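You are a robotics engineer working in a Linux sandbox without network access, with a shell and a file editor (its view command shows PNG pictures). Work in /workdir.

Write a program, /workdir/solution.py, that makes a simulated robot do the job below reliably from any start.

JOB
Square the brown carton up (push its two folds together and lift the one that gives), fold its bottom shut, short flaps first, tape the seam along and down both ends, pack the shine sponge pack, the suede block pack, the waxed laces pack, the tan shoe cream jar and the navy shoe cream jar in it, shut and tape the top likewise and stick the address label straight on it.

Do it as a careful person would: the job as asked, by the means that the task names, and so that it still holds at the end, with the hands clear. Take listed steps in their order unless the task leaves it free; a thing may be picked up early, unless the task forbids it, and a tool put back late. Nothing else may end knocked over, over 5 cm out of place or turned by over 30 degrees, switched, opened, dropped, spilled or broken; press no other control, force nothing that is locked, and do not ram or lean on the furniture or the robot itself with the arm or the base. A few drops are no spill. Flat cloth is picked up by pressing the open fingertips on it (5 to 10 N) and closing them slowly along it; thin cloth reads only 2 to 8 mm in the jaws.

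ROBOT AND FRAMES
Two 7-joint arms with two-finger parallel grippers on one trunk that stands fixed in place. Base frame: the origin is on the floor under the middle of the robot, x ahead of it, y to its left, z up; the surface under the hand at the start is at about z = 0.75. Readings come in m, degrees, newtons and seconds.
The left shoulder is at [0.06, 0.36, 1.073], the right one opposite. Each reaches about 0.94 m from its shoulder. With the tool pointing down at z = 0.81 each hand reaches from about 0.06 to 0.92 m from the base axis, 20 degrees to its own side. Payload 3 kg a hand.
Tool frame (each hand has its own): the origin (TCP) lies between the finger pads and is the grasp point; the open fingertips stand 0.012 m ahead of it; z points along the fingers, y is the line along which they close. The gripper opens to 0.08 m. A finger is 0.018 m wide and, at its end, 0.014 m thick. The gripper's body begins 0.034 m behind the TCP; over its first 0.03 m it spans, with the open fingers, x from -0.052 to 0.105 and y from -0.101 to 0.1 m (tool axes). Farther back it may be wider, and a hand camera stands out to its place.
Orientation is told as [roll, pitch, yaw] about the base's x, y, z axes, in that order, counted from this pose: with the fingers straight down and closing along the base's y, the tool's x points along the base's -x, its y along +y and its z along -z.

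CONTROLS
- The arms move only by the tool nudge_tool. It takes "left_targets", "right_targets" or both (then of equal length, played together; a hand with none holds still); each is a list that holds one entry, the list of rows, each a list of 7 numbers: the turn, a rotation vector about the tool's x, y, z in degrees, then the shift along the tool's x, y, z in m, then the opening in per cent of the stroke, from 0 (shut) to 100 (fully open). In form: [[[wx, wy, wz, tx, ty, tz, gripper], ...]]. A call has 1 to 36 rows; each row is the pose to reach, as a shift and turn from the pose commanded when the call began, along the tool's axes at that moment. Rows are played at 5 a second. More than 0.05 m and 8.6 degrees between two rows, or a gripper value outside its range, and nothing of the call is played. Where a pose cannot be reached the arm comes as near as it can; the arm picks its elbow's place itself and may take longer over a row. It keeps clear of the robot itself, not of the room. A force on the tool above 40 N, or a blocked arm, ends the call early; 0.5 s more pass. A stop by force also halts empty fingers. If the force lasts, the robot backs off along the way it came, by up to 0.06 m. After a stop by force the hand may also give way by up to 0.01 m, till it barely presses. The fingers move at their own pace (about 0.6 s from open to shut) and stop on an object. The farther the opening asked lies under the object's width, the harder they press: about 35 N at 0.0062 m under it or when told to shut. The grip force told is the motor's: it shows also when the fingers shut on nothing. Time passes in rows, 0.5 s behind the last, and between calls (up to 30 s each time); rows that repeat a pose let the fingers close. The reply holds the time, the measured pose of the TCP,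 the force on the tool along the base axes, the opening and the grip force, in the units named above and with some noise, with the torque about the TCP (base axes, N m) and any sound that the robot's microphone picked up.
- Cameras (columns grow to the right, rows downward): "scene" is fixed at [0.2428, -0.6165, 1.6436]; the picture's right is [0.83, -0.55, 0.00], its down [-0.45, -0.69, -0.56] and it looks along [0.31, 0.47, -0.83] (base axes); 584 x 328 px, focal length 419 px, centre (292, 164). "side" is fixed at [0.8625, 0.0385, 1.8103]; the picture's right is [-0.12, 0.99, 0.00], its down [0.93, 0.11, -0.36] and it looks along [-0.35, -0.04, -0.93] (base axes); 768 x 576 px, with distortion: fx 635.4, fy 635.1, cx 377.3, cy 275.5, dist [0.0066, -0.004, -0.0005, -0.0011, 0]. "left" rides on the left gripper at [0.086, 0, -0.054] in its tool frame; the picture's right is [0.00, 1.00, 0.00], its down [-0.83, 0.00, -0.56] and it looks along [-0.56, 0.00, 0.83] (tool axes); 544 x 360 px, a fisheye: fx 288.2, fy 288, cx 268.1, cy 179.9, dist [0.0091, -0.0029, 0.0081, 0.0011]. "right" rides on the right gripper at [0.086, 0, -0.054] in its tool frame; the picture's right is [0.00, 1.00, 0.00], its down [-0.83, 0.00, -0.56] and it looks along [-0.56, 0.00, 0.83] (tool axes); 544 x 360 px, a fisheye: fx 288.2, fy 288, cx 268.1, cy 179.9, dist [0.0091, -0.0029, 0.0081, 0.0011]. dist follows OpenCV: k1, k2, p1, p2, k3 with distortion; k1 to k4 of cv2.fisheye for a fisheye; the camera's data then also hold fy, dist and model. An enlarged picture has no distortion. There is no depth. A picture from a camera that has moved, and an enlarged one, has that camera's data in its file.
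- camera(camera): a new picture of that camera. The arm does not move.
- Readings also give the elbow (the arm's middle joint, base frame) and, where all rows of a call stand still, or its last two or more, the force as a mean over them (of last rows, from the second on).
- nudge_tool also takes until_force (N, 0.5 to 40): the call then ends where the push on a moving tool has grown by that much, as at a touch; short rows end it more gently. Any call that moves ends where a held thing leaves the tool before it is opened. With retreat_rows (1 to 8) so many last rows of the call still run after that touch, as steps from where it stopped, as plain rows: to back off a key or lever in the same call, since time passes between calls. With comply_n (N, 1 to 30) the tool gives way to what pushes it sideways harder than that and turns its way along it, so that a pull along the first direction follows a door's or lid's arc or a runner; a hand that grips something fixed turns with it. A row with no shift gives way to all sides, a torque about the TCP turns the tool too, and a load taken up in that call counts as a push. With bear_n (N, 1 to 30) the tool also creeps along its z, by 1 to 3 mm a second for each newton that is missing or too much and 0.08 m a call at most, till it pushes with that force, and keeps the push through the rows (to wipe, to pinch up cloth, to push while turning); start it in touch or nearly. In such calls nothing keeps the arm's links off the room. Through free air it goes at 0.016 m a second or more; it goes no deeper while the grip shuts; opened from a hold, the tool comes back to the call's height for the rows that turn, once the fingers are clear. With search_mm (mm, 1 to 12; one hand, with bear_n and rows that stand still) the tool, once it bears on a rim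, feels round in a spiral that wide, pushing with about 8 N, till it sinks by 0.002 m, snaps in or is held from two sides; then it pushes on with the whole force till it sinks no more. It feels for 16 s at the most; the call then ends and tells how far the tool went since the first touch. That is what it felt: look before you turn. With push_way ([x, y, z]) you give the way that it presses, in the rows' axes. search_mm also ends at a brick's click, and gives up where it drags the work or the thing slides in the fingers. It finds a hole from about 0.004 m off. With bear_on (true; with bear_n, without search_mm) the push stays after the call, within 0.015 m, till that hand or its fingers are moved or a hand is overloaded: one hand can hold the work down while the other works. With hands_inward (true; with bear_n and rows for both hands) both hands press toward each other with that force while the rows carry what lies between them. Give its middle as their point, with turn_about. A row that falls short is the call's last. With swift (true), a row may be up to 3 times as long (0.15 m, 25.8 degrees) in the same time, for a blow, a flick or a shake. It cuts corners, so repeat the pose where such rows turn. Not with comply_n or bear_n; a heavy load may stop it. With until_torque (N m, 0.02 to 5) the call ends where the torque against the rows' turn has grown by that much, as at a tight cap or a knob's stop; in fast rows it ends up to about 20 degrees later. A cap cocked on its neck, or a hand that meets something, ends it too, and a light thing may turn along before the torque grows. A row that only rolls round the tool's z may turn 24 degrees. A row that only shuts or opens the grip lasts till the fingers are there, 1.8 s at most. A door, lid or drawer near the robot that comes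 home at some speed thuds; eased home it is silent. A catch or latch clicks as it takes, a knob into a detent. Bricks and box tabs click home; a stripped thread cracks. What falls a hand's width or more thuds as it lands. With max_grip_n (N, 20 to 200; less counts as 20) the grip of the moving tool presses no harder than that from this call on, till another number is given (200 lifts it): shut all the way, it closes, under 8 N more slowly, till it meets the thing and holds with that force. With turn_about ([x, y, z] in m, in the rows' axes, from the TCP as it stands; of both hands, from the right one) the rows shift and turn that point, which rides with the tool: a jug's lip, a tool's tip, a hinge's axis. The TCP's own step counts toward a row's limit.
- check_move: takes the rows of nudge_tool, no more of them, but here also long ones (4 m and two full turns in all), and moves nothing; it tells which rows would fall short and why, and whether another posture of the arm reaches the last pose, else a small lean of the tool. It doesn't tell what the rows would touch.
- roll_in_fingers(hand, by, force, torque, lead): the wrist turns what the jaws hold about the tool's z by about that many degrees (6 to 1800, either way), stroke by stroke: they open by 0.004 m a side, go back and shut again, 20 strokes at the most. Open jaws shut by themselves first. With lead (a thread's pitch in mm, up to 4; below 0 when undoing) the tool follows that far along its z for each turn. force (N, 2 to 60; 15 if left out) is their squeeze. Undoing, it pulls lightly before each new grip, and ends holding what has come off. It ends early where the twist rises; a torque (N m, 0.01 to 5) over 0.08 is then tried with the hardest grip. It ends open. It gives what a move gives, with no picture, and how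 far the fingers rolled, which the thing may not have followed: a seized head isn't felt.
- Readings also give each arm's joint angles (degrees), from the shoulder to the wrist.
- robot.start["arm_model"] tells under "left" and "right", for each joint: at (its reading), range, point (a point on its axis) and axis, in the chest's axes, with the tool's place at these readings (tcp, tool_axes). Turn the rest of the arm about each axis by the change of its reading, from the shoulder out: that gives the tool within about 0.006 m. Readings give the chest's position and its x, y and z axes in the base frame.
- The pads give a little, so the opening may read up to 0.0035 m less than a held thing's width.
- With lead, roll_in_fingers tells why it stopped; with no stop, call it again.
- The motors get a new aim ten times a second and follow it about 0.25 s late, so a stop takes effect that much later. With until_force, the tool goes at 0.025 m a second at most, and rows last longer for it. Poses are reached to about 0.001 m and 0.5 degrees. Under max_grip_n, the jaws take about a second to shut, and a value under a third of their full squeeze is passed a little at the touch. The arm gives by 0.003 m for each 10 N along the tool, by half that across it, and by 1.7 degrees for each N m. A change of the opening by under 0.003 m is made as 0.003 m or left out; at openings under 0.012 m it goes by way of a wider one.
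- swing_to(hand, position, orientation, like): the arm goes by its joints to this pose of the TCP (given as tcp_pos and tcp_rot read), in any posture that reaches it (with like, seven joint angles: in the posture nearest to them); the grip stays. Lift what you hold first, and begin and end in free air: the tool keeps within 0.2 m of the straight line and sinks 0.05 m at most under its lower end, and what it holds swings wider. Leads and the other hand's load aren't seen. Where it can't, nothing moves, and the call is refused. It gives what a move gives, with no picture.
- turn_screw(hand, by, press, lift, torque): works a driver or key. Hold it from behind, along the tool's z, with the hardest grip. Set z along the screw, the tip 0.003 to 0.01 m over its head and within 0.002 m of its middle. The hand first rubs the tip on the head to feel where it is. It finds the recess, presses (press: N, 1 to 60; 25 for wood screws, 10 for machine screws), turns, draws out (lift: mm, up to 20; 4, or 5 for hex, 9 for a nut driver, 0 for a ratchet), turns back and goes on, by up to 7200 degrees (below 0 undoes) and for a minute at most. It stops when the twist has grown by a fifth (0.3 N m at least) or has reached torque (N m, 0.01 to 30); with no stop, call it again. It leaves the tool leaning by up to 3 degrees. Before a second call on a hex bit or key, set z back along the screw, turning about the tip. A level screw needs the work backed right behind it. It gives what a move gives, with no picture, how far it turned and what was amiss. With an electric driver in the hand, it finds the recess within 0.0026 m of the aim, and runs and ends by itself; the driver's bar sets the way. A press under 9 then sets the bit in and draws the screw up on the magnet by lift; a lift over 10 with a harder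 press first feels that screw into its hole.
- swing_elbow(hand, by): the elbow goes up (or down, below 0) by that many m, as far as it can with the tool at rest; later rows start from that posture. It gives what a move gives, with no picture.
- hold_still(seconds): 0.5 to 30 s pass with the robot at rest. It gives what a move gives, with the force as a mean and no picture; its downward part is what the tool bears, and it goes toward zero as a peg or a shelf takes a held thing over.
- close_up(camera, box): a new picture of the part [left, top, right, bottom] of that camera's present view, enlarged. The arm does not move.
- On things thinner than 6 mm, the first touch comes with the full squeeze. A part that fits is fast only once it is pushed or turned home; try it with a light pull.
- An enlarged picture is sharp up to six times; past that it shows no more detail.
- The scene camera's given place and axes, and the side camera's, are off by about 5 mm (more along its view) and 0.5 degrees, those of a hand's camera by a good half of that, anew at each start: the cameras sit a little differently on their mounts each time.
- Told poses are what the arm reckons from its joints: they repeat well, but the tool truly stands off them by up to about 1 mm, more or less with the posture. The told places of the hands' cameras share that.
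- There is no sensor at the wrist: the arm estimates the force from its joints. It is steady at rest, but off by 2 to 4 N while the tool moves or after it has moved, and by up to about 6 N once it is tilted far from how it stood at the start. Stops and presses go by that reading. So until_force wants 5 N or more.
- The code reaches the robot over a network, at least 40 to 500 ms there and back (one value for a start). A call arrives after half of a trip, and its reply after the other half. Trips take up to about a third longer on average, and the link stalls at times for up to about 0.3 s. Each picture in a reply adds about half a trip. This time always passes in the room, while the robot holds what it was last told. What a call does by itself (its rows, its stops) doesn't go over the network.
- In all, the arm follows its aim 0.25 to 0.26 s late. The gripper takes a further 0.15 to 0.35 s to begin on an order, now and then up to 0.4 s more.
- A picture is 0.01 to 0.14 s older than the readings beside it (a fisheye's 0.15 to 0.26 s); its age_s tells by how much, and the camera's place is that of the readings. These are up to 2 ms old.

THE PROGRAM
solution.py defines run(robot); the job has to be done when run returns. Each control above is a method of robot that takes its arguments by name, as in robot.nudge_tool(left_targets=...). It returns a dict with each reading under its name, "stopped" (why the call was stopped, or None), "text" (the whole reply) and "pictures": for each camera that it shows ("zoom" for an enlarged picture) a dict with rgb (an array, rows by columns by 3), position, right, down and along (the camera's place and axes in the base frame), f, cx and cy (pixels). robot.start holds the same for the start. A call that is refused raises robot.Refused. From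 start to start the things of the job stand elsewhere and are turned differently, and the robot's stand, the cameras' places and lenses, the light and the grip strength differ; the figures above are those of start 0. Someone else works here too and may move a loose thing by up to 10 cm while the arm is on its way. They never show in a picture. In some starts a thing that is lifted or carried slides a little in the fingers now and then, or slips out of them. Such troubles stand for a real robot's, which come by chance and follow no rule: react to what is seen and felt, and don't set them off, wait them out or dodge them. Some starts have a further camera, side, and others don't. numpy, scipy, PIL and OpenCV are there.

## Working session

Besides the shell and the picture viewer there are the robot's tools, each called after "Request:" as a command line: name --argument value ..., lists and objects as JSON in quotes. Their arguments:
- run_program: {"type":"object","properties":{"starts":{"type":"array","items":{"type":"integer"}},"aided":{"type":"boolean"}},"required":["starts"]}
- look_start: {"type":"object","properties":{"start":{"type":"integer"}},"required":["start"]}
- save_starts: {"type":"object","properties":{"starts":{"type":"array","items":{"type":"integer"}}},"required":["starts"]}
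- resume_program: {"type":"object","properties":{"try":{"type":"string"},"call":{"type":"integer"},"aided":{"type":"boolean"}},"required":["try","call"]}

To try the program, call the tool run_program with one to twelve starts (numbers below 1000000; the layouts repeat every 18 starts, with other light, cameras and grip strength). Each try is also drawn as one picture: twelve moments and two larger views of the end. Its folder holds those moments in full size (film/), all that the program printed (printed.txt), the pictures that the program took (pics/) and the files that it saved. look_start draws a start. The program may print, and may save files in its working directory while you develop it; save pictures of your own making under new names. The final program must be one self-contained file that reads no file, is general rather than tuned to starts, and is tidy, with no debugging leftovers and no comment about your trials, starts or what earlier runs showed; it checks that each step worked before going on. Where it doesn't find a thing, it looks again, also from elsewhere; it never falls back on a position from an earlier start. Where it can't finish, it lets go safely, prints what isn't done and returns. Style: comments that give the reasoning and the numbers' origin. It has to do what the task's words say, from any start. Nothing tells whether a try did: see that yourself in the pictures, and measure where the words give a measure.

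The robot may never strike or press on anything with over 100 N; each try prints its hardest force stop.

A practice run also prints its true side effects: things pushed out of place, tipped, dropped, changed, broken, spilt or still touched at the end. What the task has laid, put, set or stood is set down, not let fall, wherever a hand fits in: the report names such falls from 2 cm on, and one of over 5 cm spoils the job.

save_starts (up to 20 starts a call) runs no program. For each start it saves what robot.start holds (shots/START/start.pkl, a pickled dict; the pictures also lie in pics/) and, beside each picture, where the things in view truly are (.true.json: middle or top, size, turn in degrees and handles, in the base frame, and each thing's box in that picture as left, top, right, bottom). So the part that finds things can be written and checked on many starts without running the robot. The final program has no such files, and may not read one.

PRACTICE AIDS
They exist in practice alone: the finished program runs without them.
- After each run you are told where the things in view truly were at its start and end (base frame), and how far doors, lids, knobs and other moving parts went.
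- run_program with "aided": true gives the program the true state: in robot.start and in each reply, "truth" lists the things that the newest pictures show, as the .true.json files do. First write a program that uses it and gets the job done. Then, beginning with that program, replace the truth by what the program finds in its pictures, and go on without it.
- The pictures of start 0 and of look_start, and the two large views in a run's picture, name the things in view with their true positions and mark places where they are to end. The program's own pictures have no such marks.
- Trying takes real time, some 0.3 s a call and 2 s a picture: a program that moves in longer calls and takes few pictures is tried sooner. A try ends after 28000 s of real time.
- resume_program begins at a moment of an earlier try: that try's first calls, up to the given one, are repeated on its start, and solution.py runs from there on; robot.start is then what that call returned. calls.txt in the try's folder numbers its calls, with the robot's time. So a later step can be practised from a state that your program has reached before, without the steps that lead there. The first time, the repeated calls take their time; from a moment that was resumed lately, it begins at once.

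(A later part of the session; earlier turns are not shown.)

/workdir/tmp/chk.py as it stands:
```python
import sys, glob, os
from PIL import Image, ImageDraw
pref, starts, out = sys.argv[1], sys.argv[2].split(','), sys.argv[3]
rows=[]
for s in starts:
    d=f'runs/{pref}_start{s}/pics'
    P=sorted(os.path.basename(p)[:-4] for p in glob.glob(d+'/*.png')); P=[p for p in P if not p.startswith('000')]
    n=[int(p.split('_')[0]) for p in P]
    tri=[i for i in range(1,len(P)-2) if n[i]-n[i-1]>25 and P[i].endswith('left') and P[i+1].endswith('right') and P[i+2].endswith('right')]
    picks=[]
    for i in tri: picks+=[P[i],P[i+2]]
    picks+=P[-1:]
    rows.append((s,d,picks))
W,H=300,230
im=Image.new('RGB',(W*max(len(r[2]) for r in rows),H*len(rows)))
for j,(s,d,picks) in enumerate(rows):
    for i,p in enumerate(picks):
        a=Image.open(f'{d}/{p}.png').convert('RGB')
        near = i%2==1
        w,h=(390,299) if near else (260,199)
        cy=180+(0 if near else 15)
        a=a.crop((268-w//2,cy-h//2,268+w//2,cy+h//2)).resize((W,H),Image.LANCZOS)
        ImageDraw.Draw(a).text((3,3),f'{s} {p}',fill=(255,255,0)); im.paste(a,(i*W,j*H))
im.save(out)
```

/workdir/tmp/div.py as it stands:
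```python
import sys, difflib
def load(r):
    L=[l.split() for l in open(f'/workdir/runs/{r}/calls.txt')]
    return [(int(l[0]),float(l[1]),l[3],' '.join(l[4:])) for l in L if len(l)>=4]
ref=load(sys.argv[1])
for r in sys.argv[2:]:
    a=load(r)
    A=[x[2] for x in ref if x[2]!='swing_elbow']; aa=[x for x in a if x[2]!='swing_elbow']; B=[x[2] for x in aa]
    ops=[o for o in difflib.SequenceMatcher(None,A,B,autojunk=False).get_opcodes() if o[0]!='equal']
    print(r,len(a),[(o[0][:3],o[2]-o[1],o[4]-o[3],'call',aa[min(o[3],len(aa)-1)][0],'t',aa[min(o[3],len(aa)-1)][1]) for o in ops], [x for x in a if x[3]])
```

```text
truly, at the end (base frame, m): brown carton middle [0.637, 0.026, 0.802], turned -39.0 degrees; shine sponge pack middle [0.602, -0.019, 0.771], turned 51.0 degrees; brown carton inside top [0.582, -0.041, 0.758], turned -39.0 degrees; suede block pack middle [0.602, -0.019, 0.802], turned 51.0 degrees; waxed laces pack middle [0.603, -0.019, 0.826], turned -129.0 degrees; tan shoe cream jar middle [0.552, -0.078, 0.773], turned -155.0 degrees; navy shoe cream jar middle [0.553, -0.079, 0.813], turned -152.0 degrees; address label middle [0.56, -0.077, 0.855], turned -130.0 degrees; label feeder middle [0.626, -0.519, 0.796], turned -89.0 degrees; red tape gun middle [0.674, -0.335, 0.788], turned 0.0 degrees; tape gun board middle [0.675, -0.447, 0.754], turned -89.0 degrees; order board middle [0.548, 0.28, 0.754], turned -90.0 degrees; white-bristled dauber middle [0.763, 0.44, 0.764], turned 5.0 degrees; black polish dauber middle [0.762, 0.38, 0.764], turned 10.0 degrees; brown carton back top flap middle [0.555, -0.076, 0.853], turned to 90.2 degrees (shut 90.0, open 0.0); brown carton right top flap middle [0.643, -0.091, 0.849], turned to 90.0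 degrees (shut 90.0, open 0.0)
truly, parts that move: brown carton back top flap turns from 90 (shut) to 0 (open) degrees: 0 at the start, -85.3 to 90.3 on the way, 90.2 at the end; brown carton back wall turns from 90 (shut) to 0 (open) degrees: 178 at the start, 45 to 178 on the way, 90.4 at the end; brown carton left bottom flap turns from 90 (shut) to 0 (open) degrees: 0 at the start, -0.3 to 150.1 on the way, 89.7 at the end; brown carton left wall turns from 90 (shut) to 0 (open) degrees: 2 at the start, 2 to 135 on the way, 89.6 at the end; brown carton front bottom flap turns from 90 (shut) to 0 (open) degrees: 0 at the start, 0 to 90.3 on the way, 90 at the end; brown carton back bottom flap turns from 90 (shut) to 0 (open) degrees: 0 at the start, -3.4 to 90.3 on the way, 90 at the end; brown carton left top flap turns from 90 (shut) to 0 (open) degrees: 0 at the start, -0.5 to 150.4 on the way, 90.1 at the end; brown carton right wall turns from 90 (shut) to 0 (open) degrees: 2 at the start, 2 to 135 on the way, 89.6 at the end

start 198: the program ran to its end; ended at 1094 s after 460 calls; force stops 0; side effects: none; picture: runs/085_start198/film.png
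truly, at the start (base frame, m): brown carton middle [0.531, 0.048, 0.752], turned -90.0 degrees; shine sponge pack middle [0.55, 0.28, 0.777], turned -97.0 degrees; brown carton inside top [0.487, 0.048, 0.838], turned -90.0 degrees; suede block pack middle [0.553, 0.385, 0.772], turned -1.0 degrees; waxed laces pack middle [0.443, 0.245, 0.77], turned -4.0 degrees; tan shoe cream jar middle [0.434, 0.404, 0.779], turned -94.0 degrees; navy shoe cream jar middle [0.428, 0.324, 0.779], turned -94.0 degrees; address label middle [0.522, -0.466, 0.834], turned -86.0 degrees; brown carton back top flap middle [0.626, -0.121, 0.762], turned to 0.0 degrees (shut 90.0, open 0.0); red tape gun middle [0.585, -0.304, 0.788], turned 4.0 degrees; brown carton back wall middle [0.532, -0.121, 0.762], turned to 178.0 degrees (shut 90.0, open 0.0); brown carton right wall middle [0.532, -0.157, 0.755], turned to 2.0 degrees (shut 90.0, open 0.0); brown carton front top flap middle [0.625, 0.049, 0.752], turned to 0.0 degrees (shut 90.0, open 0.0); carton leaflet middle [0.923, -0.22, 0.883], turned -92.0 degrees; brown carton back bottom flap middle [0.438, -0.122, 0.762], turned to 0.0 degrees (shut 90.0, open 0.0); brown carton right bottom flap middle [0.442, -0.157, 0.755], turned to -0.0 degrees (shut 90.0, open 0.0)
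truly, at the end (base frame, m): brown carton middle [0.635, 0.027, 0.802], turned -40.0 degrees; shine sponge pack middle [0.601, -0.019, 0.771], turned 50.0 degrees; brown carton inside top [0.58, -0.04, 0.758], turned -40.0 degrees; suede block pack middle [0.601, -0.018, 0.802], turned 51.0 degrees; waxed laces pack middle [0.602, -0.019, 0.826], turned -130.0 degrees; tan shoe cream jar middle [0.552, -0.077, 0.773], turned -156.0 degrees; navy shoe cream jar middle [0.552, -0.076, 0.813], turned -156.0 degrees; address label middle [0.556, -0.076, 0.855], turned -130.0 degrees; label feeder middle [0.548, -0.464, 0.796], turned -86.0 degrees; red tape gun middle [0.587, -0.277, 0.788], turned 4.0 degrees; tape gun board middle [0.592, -0.389, 0.754], turned -86.0 degrees; order board middle [0.496, 0.324, 0.754], turned -94.0 degrees; black polish dauber middle [0.712, 0.43, 0.764], turned 10.0 degrees; white-bristled dauber middle [0.713, 0.49, 0.764], turned 5.0 degrees; canvas white lid middle [0.7, 0.31, 0.764], turned -105.0 degrees; canvas white tin middle [0.7, 0.31, 0.758], turned -105.0 degrees
truly, parts that move: brown carton back top flap turns from 90 (shut) to 0 (open) degrees: 0 at the start, -84.8 to 90.3 on the way, 90.2 at the end; brown carton back wall turns from 90 (shut) to 0 (open) degrees: 178 at the start, 45 to 178 on the way, 90.8 at the end; brown carton right wall turns from 90 (shut) to 0 (open) degrees: 2 at the start, 2 to 135 on the way, 89.2 at the end; brown carton front top flap turns from 90 (shut) to 0 (open) degrees: 0 at the start, 0 to 90.3 on the way, 90.3 at the end; brown carton back bottom flap turns from 90 (shut) to 0 (open) degrees: 0 at the start, -3.3 to 90.3 on the way, 90 at the end; brown carton right bottom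 flap turns from 90 (shut) to 0 (open) degrees: -0 at the start, -0.6 to 148.9 on the way, 89.7 at the end; brown carton left wall turns from 90 (shut) to 0 (open) degrees: 2 at the start, 2 to 135 on the way, 89.2 at the end; brown carton left bottom flap turns from 90 (shut) to 0 (open) degrees: 0 at the start, -0.6 to 149.5 on the way, 89.7 at the end

start 199: the program ran to its end; ended at 1084 s after 445 calls; force stops 0; side effects: none; picture: runs/085_start199/film.png
truly, at the start (base frame, m): brown carton middle [0.641, -0.054, 0.752], turned -88.0 degrees; shine sponge pack middle [0.649, 0.208, 0.777], turned -94.0 degrees; brown carton inside top [0.597, -0.055, 0.838], turned -88.0 degrees; suede block pack middle [0.645, 0.313, 0.772], turned 2.0 degrees; waxed laces pack middle [0.543, 0.167, 0.77], turned -1.0 degrees; tan shoe cream jar middle [0.526, 0.325, 0.779], turned -91.0 degrees; navy shoe cream jar middle [0.524, 0.245, 0.779], turned -91.0 degrees; address label middle [0.597, -0.584, 0.834], turned -90.0 degrees; order board middle [0.592, 0.249, 0.754], turned -91.0 degrees; brown carton back bottom flap middle [0.553, -0.227, 0.762], turned to 0.0 degrees (shut 90.0, open 0.0); black polish dauber middle [0.812, 0.33, 0.764], turned 10.0 degrees; canvas white lid middle [0.8, 0.21, 0.764], turned -105.0 degrees; brown carton back wall middle [0.647, -0.224, 0.762], turned to 178.0 degrees (shut 90.0, open 0.0); brown carton front bottom flap middle [0.547, -0.057, 0.752], turned to 0.0 degrees (shut 90.0, open 0.0); white-bristled dauber middle [0.813, 0.39, 0.764], turned 5.0 degrees; canvas white tin middle [0.8, 0.21, 0.758], turned -105.0 degrees
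truly, at the end (base frame, m): brown carton middle [0.632, 0.028, 0.802], turned -40.0 degrees; shine sponge pack middle [0.598, -0.015, 0.771], turned 50.0 degrees; brown carton inside top [0.576, -0.038, 0.758], turned -40.0 degrees; suede block pack middle [0.598, -0.016, 0.802], turned 50.0 degrees; waxed laces pack middle [0.598, -0.015, 0.826], turned -130.0 degrees; tan shoe cream jar middle [0.547, -0.075, 0.773], turned -154.0 degrees; navy shoe cream jar middle [0.547, -0.075, 0.813], turned -154.0 degrees; address label middle [0.56, -0.077, 0.855], turned -131.0 degrees; red tape gun middle [0.673, -0.4, 0.788], turned -1.0 degrees; label feeder middle [0.623, -0.584, 0.796], turned -91.0 degrees; tape gun board middle [0.673, -0.513, 0.754], turned -90.0 degrees; order board middle [0.592, 0.249, 0.754], turned -91.0 degrees; white-bristled dauber middle [0.813, 0.39, 0.764], turned 5.0 degrees; brown carton right top flap middle [0.636, -0.09, 0.849], turned to 90.6 degrees (shut 90.0, open 0.0); brown carton back top flap middle [0.55, -0.073, 0.853], turned to 90.2 degrees (shut 90.0, open 0.0)
truly, parts that move: brown carton back bottom flap turns from 90 (shut) to 0 (open) degrees: 0 at the start, -3.3 to 90.3 on the way, 90 at the end; brown carton back wall turns from 90 (shut) to 0 (open) degrees: 178 at the start, 45 to 178 on the way, 90.9 at the end; brown carton front bottom flap turns from 90 (shut) to 0 (open) degrees: 0 at the start, 0 to 90.3 on the way, 90 at the end; brown carton left bottom flap turns from 90 (shut) to 0 (open) degrees: 0 at the start, -0.3 to 150.6 on the way, 89.7 at the end; brown carton left wall turns from 90 (shut) to 0 (open) degrees: 2 at the start, 2 to 135 on the way, 89.1 at the end; brown carton left top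 flap turns from 90 (shut) to 0 (open) degrees: 0 at the start, -0.4 to 148.4 on the way, 90 at the end; brown carton front top flap turns from 90 (shut) to 0 (open) degrees: 0 at the start, 0 to 90.3 on the way, 90.2 at the end; brown carton back top flap turns from 90 (shut) to 0 (open) degrees: 0 at the start, -84.7 to 90.3 on the way, 90.2 at the end

start 200: the program ran to its end; ended at 1074 s after 464 calls; force stops 0; side effects: none; picture: runs/085_start200/film.png
truly, at the start (base frame, m): brown carton middle [0.626, 0.102, 0.752], turned -90.0 degrees; shine sponge pack middle [0.706, 0.332, 0.777], turned -92.0 degrees; brown carton inside top [0.582, 0.102, 0.838], turned -90.0 degrees; suede block pack middle [0.699, 0.436, 0.772], turned 4.0 degrees; waxed laces pack middle [0.601, 0.287, 0.77], turned 1.0 degrees; tan shoe cream jar middle [0.579, 0.445, 0.779], turned -89.0 degrees; navy shoe cream jar middle [0.58, 0.365, 0.779], turned -89.0 degrees; address label middle [0.66, -0.406, 0.834], turned -91.0 degrees; brown carton back bottom flap middle [0.533, -0.068, 0.762], turned to 0.0 degrees (shut 90.0, open 0.0); brown carton back wall middle [0.627, -0.068, 0.762], turned to 178.0 degrees (shut 90.0, open 0.0); brown carton front bottom flap middle [0.532, 0.102, 0.752], turned to 0.0 degrees (shut 90.0, open 0.0); order board middle [0.648, 0.371, 0.754], turned -89.0 degrees; brown carton left bottom flap middle [0.536, 0.137, 0.759], turned to 0.0 degrees (shut 90.0, open 0.0); brown carton back top flap middle [0.72, -0.068, 0.762], turned to 0.0 degrees (shut 90.0, open 0.0); brown carton left wall middle [0.626, 0.137, 0.759], turned to 2.0 degrees (shut 90.0, open 0.0); brown carton front top flap middle [0.72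, 0.102, 0.752], turned to 0.0 degrees (shut 90.0, open 0.0)
truly, at the end (base frame, m): brown carton middle [0.664, 0.088, 0.802], turned -40.0 degrees; shine sponge pack middle [0.63, 0.045, 0.771], turned 50.0 degrees; brown carton inside top [0.608, 0.022, 0.758], turned -40.0 degrees; suede block pack middle [0.629, 0.045, 0.802], turned 50.0 degrees; waxed laces pack middle [0.63, 0.044, 0.826], turned -130.0 degrees; tan shoe cream jar middle [0.578, -0.016, 0.773], turned -152.0 degrees; navy shoe cream jar middle [0.578, -0.016, 0.813], turned -157.0 degrees; address label middle [0.591, -0.016, 0.855], turned -131.0 degrees; label feeder middle [0.686, -0.406, 0.796], turned -91.0 degrees; order board middle [0.648, 0.371, 0.754], turned -89.0 degrees; tape gun board middle [0.737, -0.336, 0.754], turned -91.0 degrees; beige rag middle [0.692, -0.619, 0.767], its own corners [[0.703, -0.625, 0.753], [0.775, -0.666, 0.753], [0.624, -0.722, 0.757], [0.62, -0.579, 0.753]], 38% lying open; brown carton left top flap middle [0.548, 0.072, 0.849], turned to 90.0 degrees (shut 90.0, open 0.0)
truly, parts that move: brown carton back bottom flap turns from 90 (shut) to 0 (open) degrees: 0 at the start, -3.3 to 90.3 on the way, 90 at the end; brown carton back wall turns from 90 (shut) to 0 (open) degrees: 178 at the start, 45 to 178 on the way, 90.5 at the end; brown carton front bottom flap turns from 90 (shut) to 0 (open) degrees: 0 at the start, 0 to 90.3 on the way, 90 at the end; brown carton left bottom flap turns from 90 (shut) to 0 (open) degrees: 0 at the start, -0.2 to 149.3 on the way, 89.7 at the end; brown carton back top flap turns from 90 (shut) to 0 (open) degrees: 0 at the start, -85.5 to 90.3 on the way, 90.2 at the end; brown carton left wall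 turns from 90 (shut) to 0 (open) degrees: 2 at the start, 2 to 135 on the way, 89.5 at the end; brown carton front top flap turns from 90 (shut) to 0 (open) degrees: 0 at the start, 0 to 90.3 on the way, 90.2 at the end; brown carton left top flap turns from 90 (shut) to 0 (open) degrees: 0 at the start, -1.1 to 148.3 on the way, 90 at the end

start 201: the program ran to its end; ended at 982 s after 446 calls; force stops 0; side effects: none; picture: runs/085_start201/film.png
truly, at the start (base frame, m): brown carton middle [0.628, 0.055, 0.752], turned -90.0 degrees; shine sponge pack middle [0.663, 0.28, 0.777], turned -93.0 degrees; brown carton inside top [0.583, 0.055, 0.838], turned -90.0 degrees; suede block pack middle [0.658, 0.385, 0.772], turned 3.0 degrees; waxed laces pack middle [0.558, 0.237, 0.77], turned 0.0 degrees; tan shoe cream jar middle [0.538, 0.395, 0.779], turned -90.0 degrees; navy shoe cream jar middle [0.538, 0.315, 0.779], turned -90.0 degrees; address label middle [0.59, -0.477, 0.834], turned -90.0 degrees; brown carton back bottom flap middle [0.534, -0.115, 0.762], turned to 0.0 degrees (shut 90.0, open 0.0); brown carton back wall middle [0.628, -0.115, 0.762], turned to 178.0 degrees (shut 90.0, open 0.0); red tape gun middle [0.663, -0.32, 0.788], turned 0.0 degrees; brown carton back top flap middle [0.722, -0.115, 0.762], turned to 0.0 degrees (shut 90.0, open 0.0); order board middle [0.605, 0.32, 0.754], turned -90.0 degrees; brown carton front bottom flap middle [0.534, 0.055, 0.752], turned to 0.0 degrees (shut 90.0, open 0.0); brown carton left bottom flap middle [0.538, 0.09, 0.759], turned to 0.0 degrees (shut 90.0, open 0.0); tape gun board middle [0.665, -0.405, 0.754], turned -90.0 degrees
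truly, at the end (base frame, m): brown carton middle [0.63, 0.025, 0.802], turned -40.0 degrees; shine sponge pack middle [0.596, -0.023, 0.771], turned 50.0 degrees; brown carton inside top [0.575, -0.042, 0.758], turned -40.0 degrees; suede block pack middle [0.596, -0.021, 0.802], turned 50.0 degrees; waxed laces pack middle [0.596, -0.022, 0.826], turned -130.0 degrees; tan shoe cream jar middle [0.546, -0.082, 0.773], turned -153.0 degrees; navy shoe cream jar middle [0.545, -0.082, 0.813], turned -153.0 degrees; address label middle [0.556, -0.077, 0.855], turned -131.0 degrees; label feeder middle [0.616, -0.477, 0.796], turned -90.0 degrees; order board middle [0.605, 0.32, 0.754], turned -90.0 degrees; red tape gun middle [0.667, -0.294, 0.788], turned 0.0 degrees; tape gun board middle [0.665, -0.405, 0.754], turned -90.0 degrees; brown carton right top flap middle [0.635, -0.094, 0.849], turned to 90.0 degrees (shut 90.0, open 0.0); black polish dauber middle [0.812, 0.43, 0.764], turned 10.0 degrees; brown carton back top flap middle [0.548, -0.077, 0.853], turned to 90.2 degrees (shut 90.0, open 0.0); white-bristled dauber middle [0.813, 0.49, 0.764], turned 5.0 degrees
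truly, parts that move: brown carton back bottom flap turns from 90 (shut) to 0 (open) degrees: 0 at the start, -3.3 to 90.3 on the way, 90 at the end; brown carton back wall turns from 90 (shut) to 0 (open) degrees: 178 at the start, 45 to 178 on the way, 90.9 at the end; brown carton back top flap turns from 90 (shut) to 0 (open) degrees: 0 at the start, -85.3 to 90.3 on the way, 90.2 at the end; brown carton front bottom flap turns from 90 (shut) to 0 (open) degrees: 0 at the start, 0 to 90.3 on the way, 90 at the end; brown carton left bottom flap turns from 90 (shut) to 0 (open) degrees: 0 at the start, -0.4 to 148.7 on the way, 89.7 at the end; brown carton left wall turns from 90 (shut) to 0 (open) degrees: 2 at the start, 2 to 135 on the way, 89.1 at the end; brown carton left top flap turns from 90 (shut) to 0 (open) degrees: 0 at the start, -0.5 to 149.2 on the way, 90 at the end; brown carton front top flap turns from 90 (shut) to 0 (open) degrees: 0 at the start, 0 to 90.3 on the way, 90.2 at the end

start 202: the program ran to its end; ended at 975 s after 446 calls; force stops 0; side effects: none; picture: runs/085_start202/film.png
truly, at the start (base frame, m): brown carton middle [0.486, 0.07, 0.752], turned -67.0 degrees; shine sponge pack middle [0.565, 0.33, 0.777], turned -93.0 degrees; brown carton inside top [0.445, 0.052, 0.838], turned -67.0 degrees; suede block pack middle [0.56, 0.435, 0.772], turned 3.0 degrees; waxed laces pack middle [0.46, 0.287, 0.77], turned 0.0 degrees; tan shoe cream jar middle [0.44, 0.445, 0.779], turned -90.0 degrees; navy shoe cream jar middle [0.44, 0.365, 0.779], turned -90.0 degrees; address label middle [0.505, -0.476, 0.834], turned -84.0 degrees; order board middle [0.508, 0.37, 0.754], turned -90.0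 degrees; brown carton back top flap middle [0.638, -0.051, 0.762], turned to 0.0 degrees (shut 90.0, open 0.0); brown carton back wall middle [0.552, -0.087, 0.762], turned to 178.0 degrees (shut 90.0, open 0.0); red tape gun middle [0.562, -0.312, 0.788], turned 6.0 degrees; brown carton right bottom flap middle [0.482, -0.154, 0.755], turned to -0.0 degrees (shut 90.0, open 0.0); brown carton back bottom flap middle [0.465, -0.123, 0.762], turned to 0.0 degrees (shut 90.0, open 0.0); carton leaflet middle [0.899, -0.051, 0.883], turned -84.0 degrees; brown carton left top flap middle [0.555, 0.137, 0.759], turned to 0.0 degrees (shut 90.0, open 0.0)
truly, at the end (base frame, m): brown carton middle [0.629, 0.023, 0.802], turned -40.0 degrees; shine sponge pack middle [0.594, -0.022, 0.771], turned 50.0 degrees; brown carton inside top [0.573, -0.043, 0.758], turned -40.0 degrees; suede block pack middle [0.594, -0.022, 0.802], turned 50.0 degrees; waxed laces pack middle [0.594, -0.022, 0.826], turned -130.0 degrees; tan shoe cream jar middle [0.544, -0.082, 0.773], turned -152.0 degrees; navy shoe cream jar middle [0.544, -0.082, 0.813], turned -153.0 degrees; address label middle [0.552, -0.08, 0.855], turned -130.0 degrees; label feeder middle [0.531, -0.473, 0.796], turned -84.0 degrees; red tape gun middle [0.562, -0.285, 0.788], turned 6.0 degrees; tape gun board middle [0.572, -0.397, 0.754], turned -84.0 degrees; order board middle [0.508, 0.37, 0.754], turned -90.0 degrees; black polish dauber middle [0.712, 0.43, 0.764], turned 10.0 degrees; white-bristled dauber middle [0.713, 0.49, 0.764], turned 5.0 degrees; canvas white lid middle [0.7, 0.31, 0.764], turned -105.0 degrees; canvas white tin middle [0.7, 0.31, 0.758], turned -105.0 degrees
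truly, parts that move: brown carton back top flap turns from 90 (shut) to 0 (open) degrees: 0 at the start, -84.9 to 90.3 on the way, 90.2 at the end; brown carton back wall turns from 90 (shut) to 0 (open) degrees: 178 at the start, 45 to 178 on the way, 91 at the end; brown carton right bottom flap turns from 90 (shut) to 0 (open) degrees: -0 at the start, -0.3 to 147.9 on the way, 89.7 at the end; brown carton back bottom flap turns from 90 (shut) to 0 (open) degrees: 0 at the start, -3.3 to 90.3 on the way, 90 at the end; brown carton left top flap turns from 90 (shut) to 0 (open) degrees: 0 at the start, -1 to 149.2 on the way, 90 at the end; brown carton left wall turns from 90 (shut) to 0 (open) degrees: 2 at the start, 2 to 135 on the way, 89 at the end; brown carton front top flap turns from 90 (shut) to 0 (open) degrees: 0 at the start, 0 to 90.3 on the way, 90.2 at the end; brown carton left bottom flap turns from 90 (shut) to 0 (open) degrees: 0 at the start, -0.5 to 149.5 on the way, 89.7 at the end

start 203: the program ran to its end; ended at 1008 s after 459 calls; force stops 0; side effects: none; picture: runs/085_start203/film.png
truly, at the start (base frame, m): brown carton middle [0.538, 0.111, 0.752], turned -91.0 degrees; shine sponge pack middle [0.554, 0.326, 0.777], turned -96.0 degrees; brown carton inside top [0.494, 0.112, 0.838], turned -91.0 degrees; suede block pack middle [0.555, 0.431, 0.772], turned 0.0 degrees; waxed laces pack middle [0.447, 0.289, 0.77], turned -3.0 degrees; tan shoe cream jar middle [0.436, 0.448, 0.779], turned -93.0 degrees; navy shoe cream jar middle [0.431, 0.368, 0.779], turned -93.0 degrees; address label middle [0.506, -0.399, 0.834], turned -88.0 degrees; brown carton back bottom flap middle [0.441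, -0.057, 0.762], turned to 0.0 degrees (shut 90.0, open 0.0); brown carton back wall middle [0.534, -0.059, 0.762], turned to 178.0 degrees (shut 90.0, open 0.0); brown carton back top flap middle [0.628, -0.061, 0.762], turned to 0.0 degrees (shut 90.0, open 0.0); brown carton front bottom flap middle [0.444, 0.113, 0.752], turned to 0.0 degrees (shut 90.0, open 0.0); order board middle [0.499, 0.369, 0.754], turned -93.0 degrees; red tape gun middle [0.576, -0.24, 0.788], turned 2.0 degrees; brown carton left bottom flap middle [0.449, 0.148, 0.759], turned to 0.0 degrees (shut 90.0, open 0.0); brown carton left wall middle [0.539, 0.146, 0.759], turned to 2.0 degrees (shut 90.0, open 0.0)
truly, at the end (base frame, m): brown carton middle [0.636, 0.094, 0.802], turned -40.0 degrees; shine sponge pack middle [0.602, 0.049, 0.771], turned 50.0 degrees; brown carton inside top [0.58, 0.028, 0.758], turned -40.0 degrees; waxed laces pack middle [0.603, 0.049, 0.826], turned -130.0 degrees; navy shoe cream jar middle [0.553, -0.01, 0.813], turned -155.0 degrees; address label middle [0.558, -0.007, 0.855], turned -130.0 degrees; label feeder middle [0.532, -0.399, 0.796], turned -88.0 degrees; order board middle [0.499, 0.369, 0.754], turned -93.0 degrees; tape gun board middle [0.58, -0.325, 0.754], turned -88.0 degrees; canvas white lid middle [0.7, 0.36, 0.764], turned -105.0 degrees; black polish dauber middle [0.712, 0.48, 0.764], turned 10.0 degrees; red tape gun middle [0.579, -0.214, 0.788], turned 1.0 degrees; canvas white tin middle [0.7, 0.36, 0.758], turned -105.0 degrees; white-bristled dauber middle [0.713, 0.54, 0.764], turned 5.0 degrees; beige rag middle [0.542, -0.619, 0.767], its own corners [[0.553, -0.625, 0.753], [0.625, -0.666, 0.753], [0.474, -0.722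, 0.757], [0.47, -0.579, 0.753]], 38% lying open; black-bristled shoe brush middle [0.681, -0.581, 0.768], turned -108.0 degrees
truly, parts that move: brown carton back bottom flap turns from 90 (shut) to 0 (open) degrees: 0 at the start, -3.4 to 90.3 on the way, 90 at the end; brown carton back wall turns from 90 (shut) to 0 (open) degrees: 178 at the start, 45 to 178 on the way, 90.8 at the end; brown carton back top flap turns from 90 (shut) to 0 (open) degrees: 0 at the start, -84.7 to 90.3 on the way, 90.2 at the end; brown carton front bottom flap turns from 90 (shut) to 0 (open) degrees: 0 at the start, 0 to 90.3 on the way, 90 at the end; brown carton left bottom flap turns from 90 (shut) to 0 (open) degrees: 0 at the start, -0.2 to 149.3 on the way, 89.7 at the end; brown carton left wall turns from 90 (shut) to 0 (open) degrees: 2 at the start, 2 to 135 on the way, 89.2 at the end; brown carton left top flap turns from 90 (shut) to 0 (open) degrees: 0 at the start, -0.8 to 150.6 on the way, 90 at the end; brown carton front top flap turns from 90 (shut) to 0 (open) degrees: 0 at the start, 0 to 90.3 on the way, 90.3 at the end

start 204: the program ran to its end; ended at 998 s after 445 calls; force stops 0; side effects: none; picture: runs/085_start204/film.png
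truly, at the start (base frame, m): brown carton middle [0.564, 0.044, 0.752], turned -90.0 degrees; shine sponge pack middle [0.662, 0.314, 0.777], turned -90.0 degrees; brown carton inside top [0.519, 0.044, 0.838], turned -90.0 degrees; suede block pack middle [0.652, 0.419, 0.772], turned 6.0 degrees; waxed laces pack middle [0.559, 0.267, 0.77], turned 3.0 degrees; tan shoe cream jar middle [0.532, 0.424, 0.779], turned -87.0 degrees; navy shoe cream jar middle [0.535, 0.344, 0.779], turned -87.0 degrees; address label middle [0.61, -0.461, 0.834], turned -91.0 degrees; brown carton back wall middle [0.565, -0.126, 0.762], turned to 178.0 degrees (shut 90.0, open 0.0); brown carton back top flap middle [0.659, -0.125, 0.762], turned to 0.0 degrees (shut 90.0, open 0.0); brown carton right wall middle [0.565, -0.161, 0.755], turned to 2.0 degrees (shut 90.0, open 0.0); brown carton right top flap middle [0.655, -0.16, 0.755], turned to -0.0 degrees (shut 90.0, open 0.0); brown carton back bottom flap middle [0.471, -0.126, 0.762], turned to 0.0 degrees (shut 90.0, open 0.0); order board middle [0.602, 0.352, 0.754], turned -87.0 degrees; brown carton right bottom flap middle [0.475, -0.162, 0.755], turned to -0.0 degrees (shut 90.0, open 0.0); red tape gun middle [0.686, -0.305, 0.788], turned -1.0 degrees
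truly, at the end (base frame, m): brown carton middle [0.635, 0.032, 0.802], turned -40.0 degrees; shine sponge pack middle [0.6, -0.011, 0.771], turned 50.0 degrees; brown carton inside top [0.579, -0.035, 0.758], turned -40.0 degrees; suede block pack middle [0.599, -0.012, 0.802], turned 50.0 degrees; waxed laces pack middle [0.6, -0.011, 0.826], turned -130.0 degrees; tan shoe cream jar middle [0.55, -0.071, 0.773], turned -150.0 degrees; navy shoe cream jar middle [0.55, -0.072, 0.813], turned -150.0 degrees; address label middle [0.558, -0.07, 0.855], turned -130.0 degrees; label feeder middle [0.636, -0.461, 0.796], turned -91.0 degrees; order board middle [0.602, 0.352, 0.754], turned -87.0 degrees; tape gun board middle [0.686, -0.39, 0.754], turned -91.0 degrees; red tape gun middle [0.69, -0.277, 0.788], turned -1.0 degrees; black polish dauber middle [0.812, 0.43, 0.764], turned 10.0 degrees; white-bristled dauber middle [0.813, 0.49, 0.764], turned 5.0 degrees; brown carton right top flap middle [0.64, -0.086, 0.849], turned to 90.3 degrees (shut 90.0, open 0.0); brown carton back top flap middle [0.552, -0.069, 0.853], turned to 90.2 degrees (shut 90.0, open 0.0)
truly, parts that move: brown carton back wall turns from 90 (shut) to 0 (open) degrees: 178 at the start, 45 to 178 on the way, 90.5 at the end; brown carton back top flap turns from 90 (shut) to 0 (open) degrees: 0 at the start, -85.4 to 90.3 on the way, 90.2 at the end; brown carton right wall turns from 90 (shut) to 0 (open) degrees: 2 at the start, 2 to 135 on the way, 89.5 at the end; brown carton right top flap turns from 90 (shut) to 0 (open) degrees: -0 at the start, -0.5 to 151.3 on the way, 90.3 at the end; brown carton back bottom flap turns from 90 (shut) to 0 (open) degrees: 0 at the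 start, -3.3 to 90.3 on the way, 90 at the end; brown carton right bottom flap turns from 90 (shut) to 0 (open) degrees: -0 at the start, -0.3 to 147.8 on the way, 89.7 at the end; brown carton left bottom flap turns from 90 (shut) to 0 (open) degrees: 0 at the start, -0.1 to 151.6 on the way, 89.7 at the end; brown carton left wall turns from 90 (shut) to 0 (open) degrees: 2 at the start, 2 to 135 on the way, 89.5 at the end

start 205: the program ran to its end; ended at 1006 s after 444 calls; force stops 0; side effects: none; picture: runs/085_start205/film.png
truly, at the start (base frame, m): brown carton middle [0.68, 0.003, 0.752], turned -91.0 degrees; shine sponge pack middle [0.652, 0.234, 0.777], turned -89.0 degrees; brown carton inside top [0.636, 0.003, 0.838], turned -91.0 degrees; suede block pack middle [0.64, 0.339, 0.772], turned 7.0 degrees; waxed laces pack middle [0.549, 0.185, 0.77], turned 4.0 degrees; tan shoe cream jar middle [0.52, 0.341, 0.779], turned -86.0 degrees; navy shoe cream jar middle [0.525, 0.262, 0.779], turned -86.0 degrees; address label middle [0.657, -0.531, 0.834], turned -88.0 degrees; order board middle [0.592, 0.271, 0.754], turned -86.0 degrees; canvas white lid middle [0.8, 0.26, 0.764], turned -105.0 degrees; canvas white tin middle [0.8, 0.26, 0.758], turned -105.0 degrees; black polish dauber middle [0.812, 0.38, 0.764], turned 10.0 degrees; brown carton back bottom flap middle [0.585, -0.166, 0.762], turned to 0.0 degrees (shut 90.0, open 0.0); brown carton right bottom flap middle [0.588, -0.202, 0.755], turned to -0.0 degrees (shut 90.0, open 0.0); black polish lid middle [0.81, 0.16, 0.764], turned -80.0 degrees; white-bristled dauber middle [0.813, 0.44, 0.764], turned 5.0 degrees
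truly, at the end (base frame, m): brown carton middle [0.634, 0.025, 0.802], turned -40.0 degrees; shine sponge pack middle [0.6, -0.02, 0.771], turned 51.0 degrees; brown carton inside top [0.578, -0.042, 0.758], turned -40.0 degrees; waxed laces pack middle [0.6, -0.02, 0.826], turned -130.0 degrees; tan shoe cream jar middle [0.549, -0.08, 0.773], turned -149.0 degrees; navy shoe cream jar middle [0.549, -0.08, 0.813], turned -151.0 degrees; address label middle [0.56, -0.079, 0.855], turned -130.0 degrees; label feeder middle [0.683, -0.531, 0.796], turned -88.0 degrees; red tape gun middle [0.727, -0.345, 0.788], turned 2.0 degrees; order board middle [0.592, 0.271, 0.754], turned -86.0 degrees; tape gun board middle [0.73, -0.457, 0.754], turned -88.0 degrees; brown carton right top flap middle [0.639, -0.093, 0.849], turned to 90.0 degrees (shut 90.0, open 0.0); brown carton back top flap middle [0.552, -0.076, 0.853], turned to 90.2 degrees (shut 90.0, open 0.0); white-bristled dauber middle [0.813, 0.44, 0.764], turned 5.0 degrees; black polish dauber middle [0.812, 0.38, 0.764], turned 10.0 degrees
truly, parts that move: brown carton back bottom flap turns from 90 (shut) to 0 (open) degrees: 0 at the start, -3.4 to 90.3 on the way, 90 at the end; brown carton right bottom flap turns from 90 (shut) to 0 (open) degrees: -0 at the start, -0.1 to 146.7 on the way, 89.7 at the end; brown carton left bottom flap turns from 90 (shut) to 0 (open) degrees: 0 at the start, -0.5 to 148.7 on the way, 89.7 at the end; brown carton front bottom flap turns from 90 (shut) to 0 (open) degrees: 0 at the start, 0 to 90.3 on the way, 90 at the end; brown carton back wall turns from 90 (shut) to 0 (open) degrees: 178 at the start, 45 to 178 on the way, 90.7 at the end; brown carton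 left wall turns from 90 (shut) to 0 (open) degrees: 2 at the start, 2 to 135 on the way, 89.3 at the end; brown carton left top flap turns from 90 (shut) to 0 (open) degrees: 0 at the start, -0.3 to 149.2 on the way, 90 at the end; brown carton front top flap turns from 90 (shut) to 0 (open) degrees: 0 at the start, 0 to 90.3 on the way, 90.2 at the end
```

```bash
cd /workdir && for d in runs/085_*; do echo "$d: $(cat $d/printed.txt)"; done; cmp solution.py tmp/solution_085.py && echo same; wc solution.py
```

```text
runs/085_start194: 
runs/085_start195: 
runs/085_start196: 
runs/085_start197: 
runs/085_start198: 
runs/085_start199: 
runs/085_start200: 
runs/085_start201: 
runs/085_start202: 
runs/085_start203: 
runs/085_start204: 
runs/085_start205: 
same
 1828 12697 92143 solution.py
```

```bash
cd /workdir && python3 tmp/chk.py 085 194,195,196,197,198,199 tmp/a.png; python3 tmp/chk.py 085 200,201,202,203,204,205 tmp/c.png; python3 tmp/div.py 085_start194 085_start198 085_start200 085_start203
```

```text
085_start198 460 [('ins', 0, 14, 'call', 34, 't', 74.0)] []
085_start200 464 [('ins', 0, 18, 'call', 301, 't', 712.6)] []
085_start203 459 [('ins', 0, 14, 'call', 34, 't', 68.2)] []
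```

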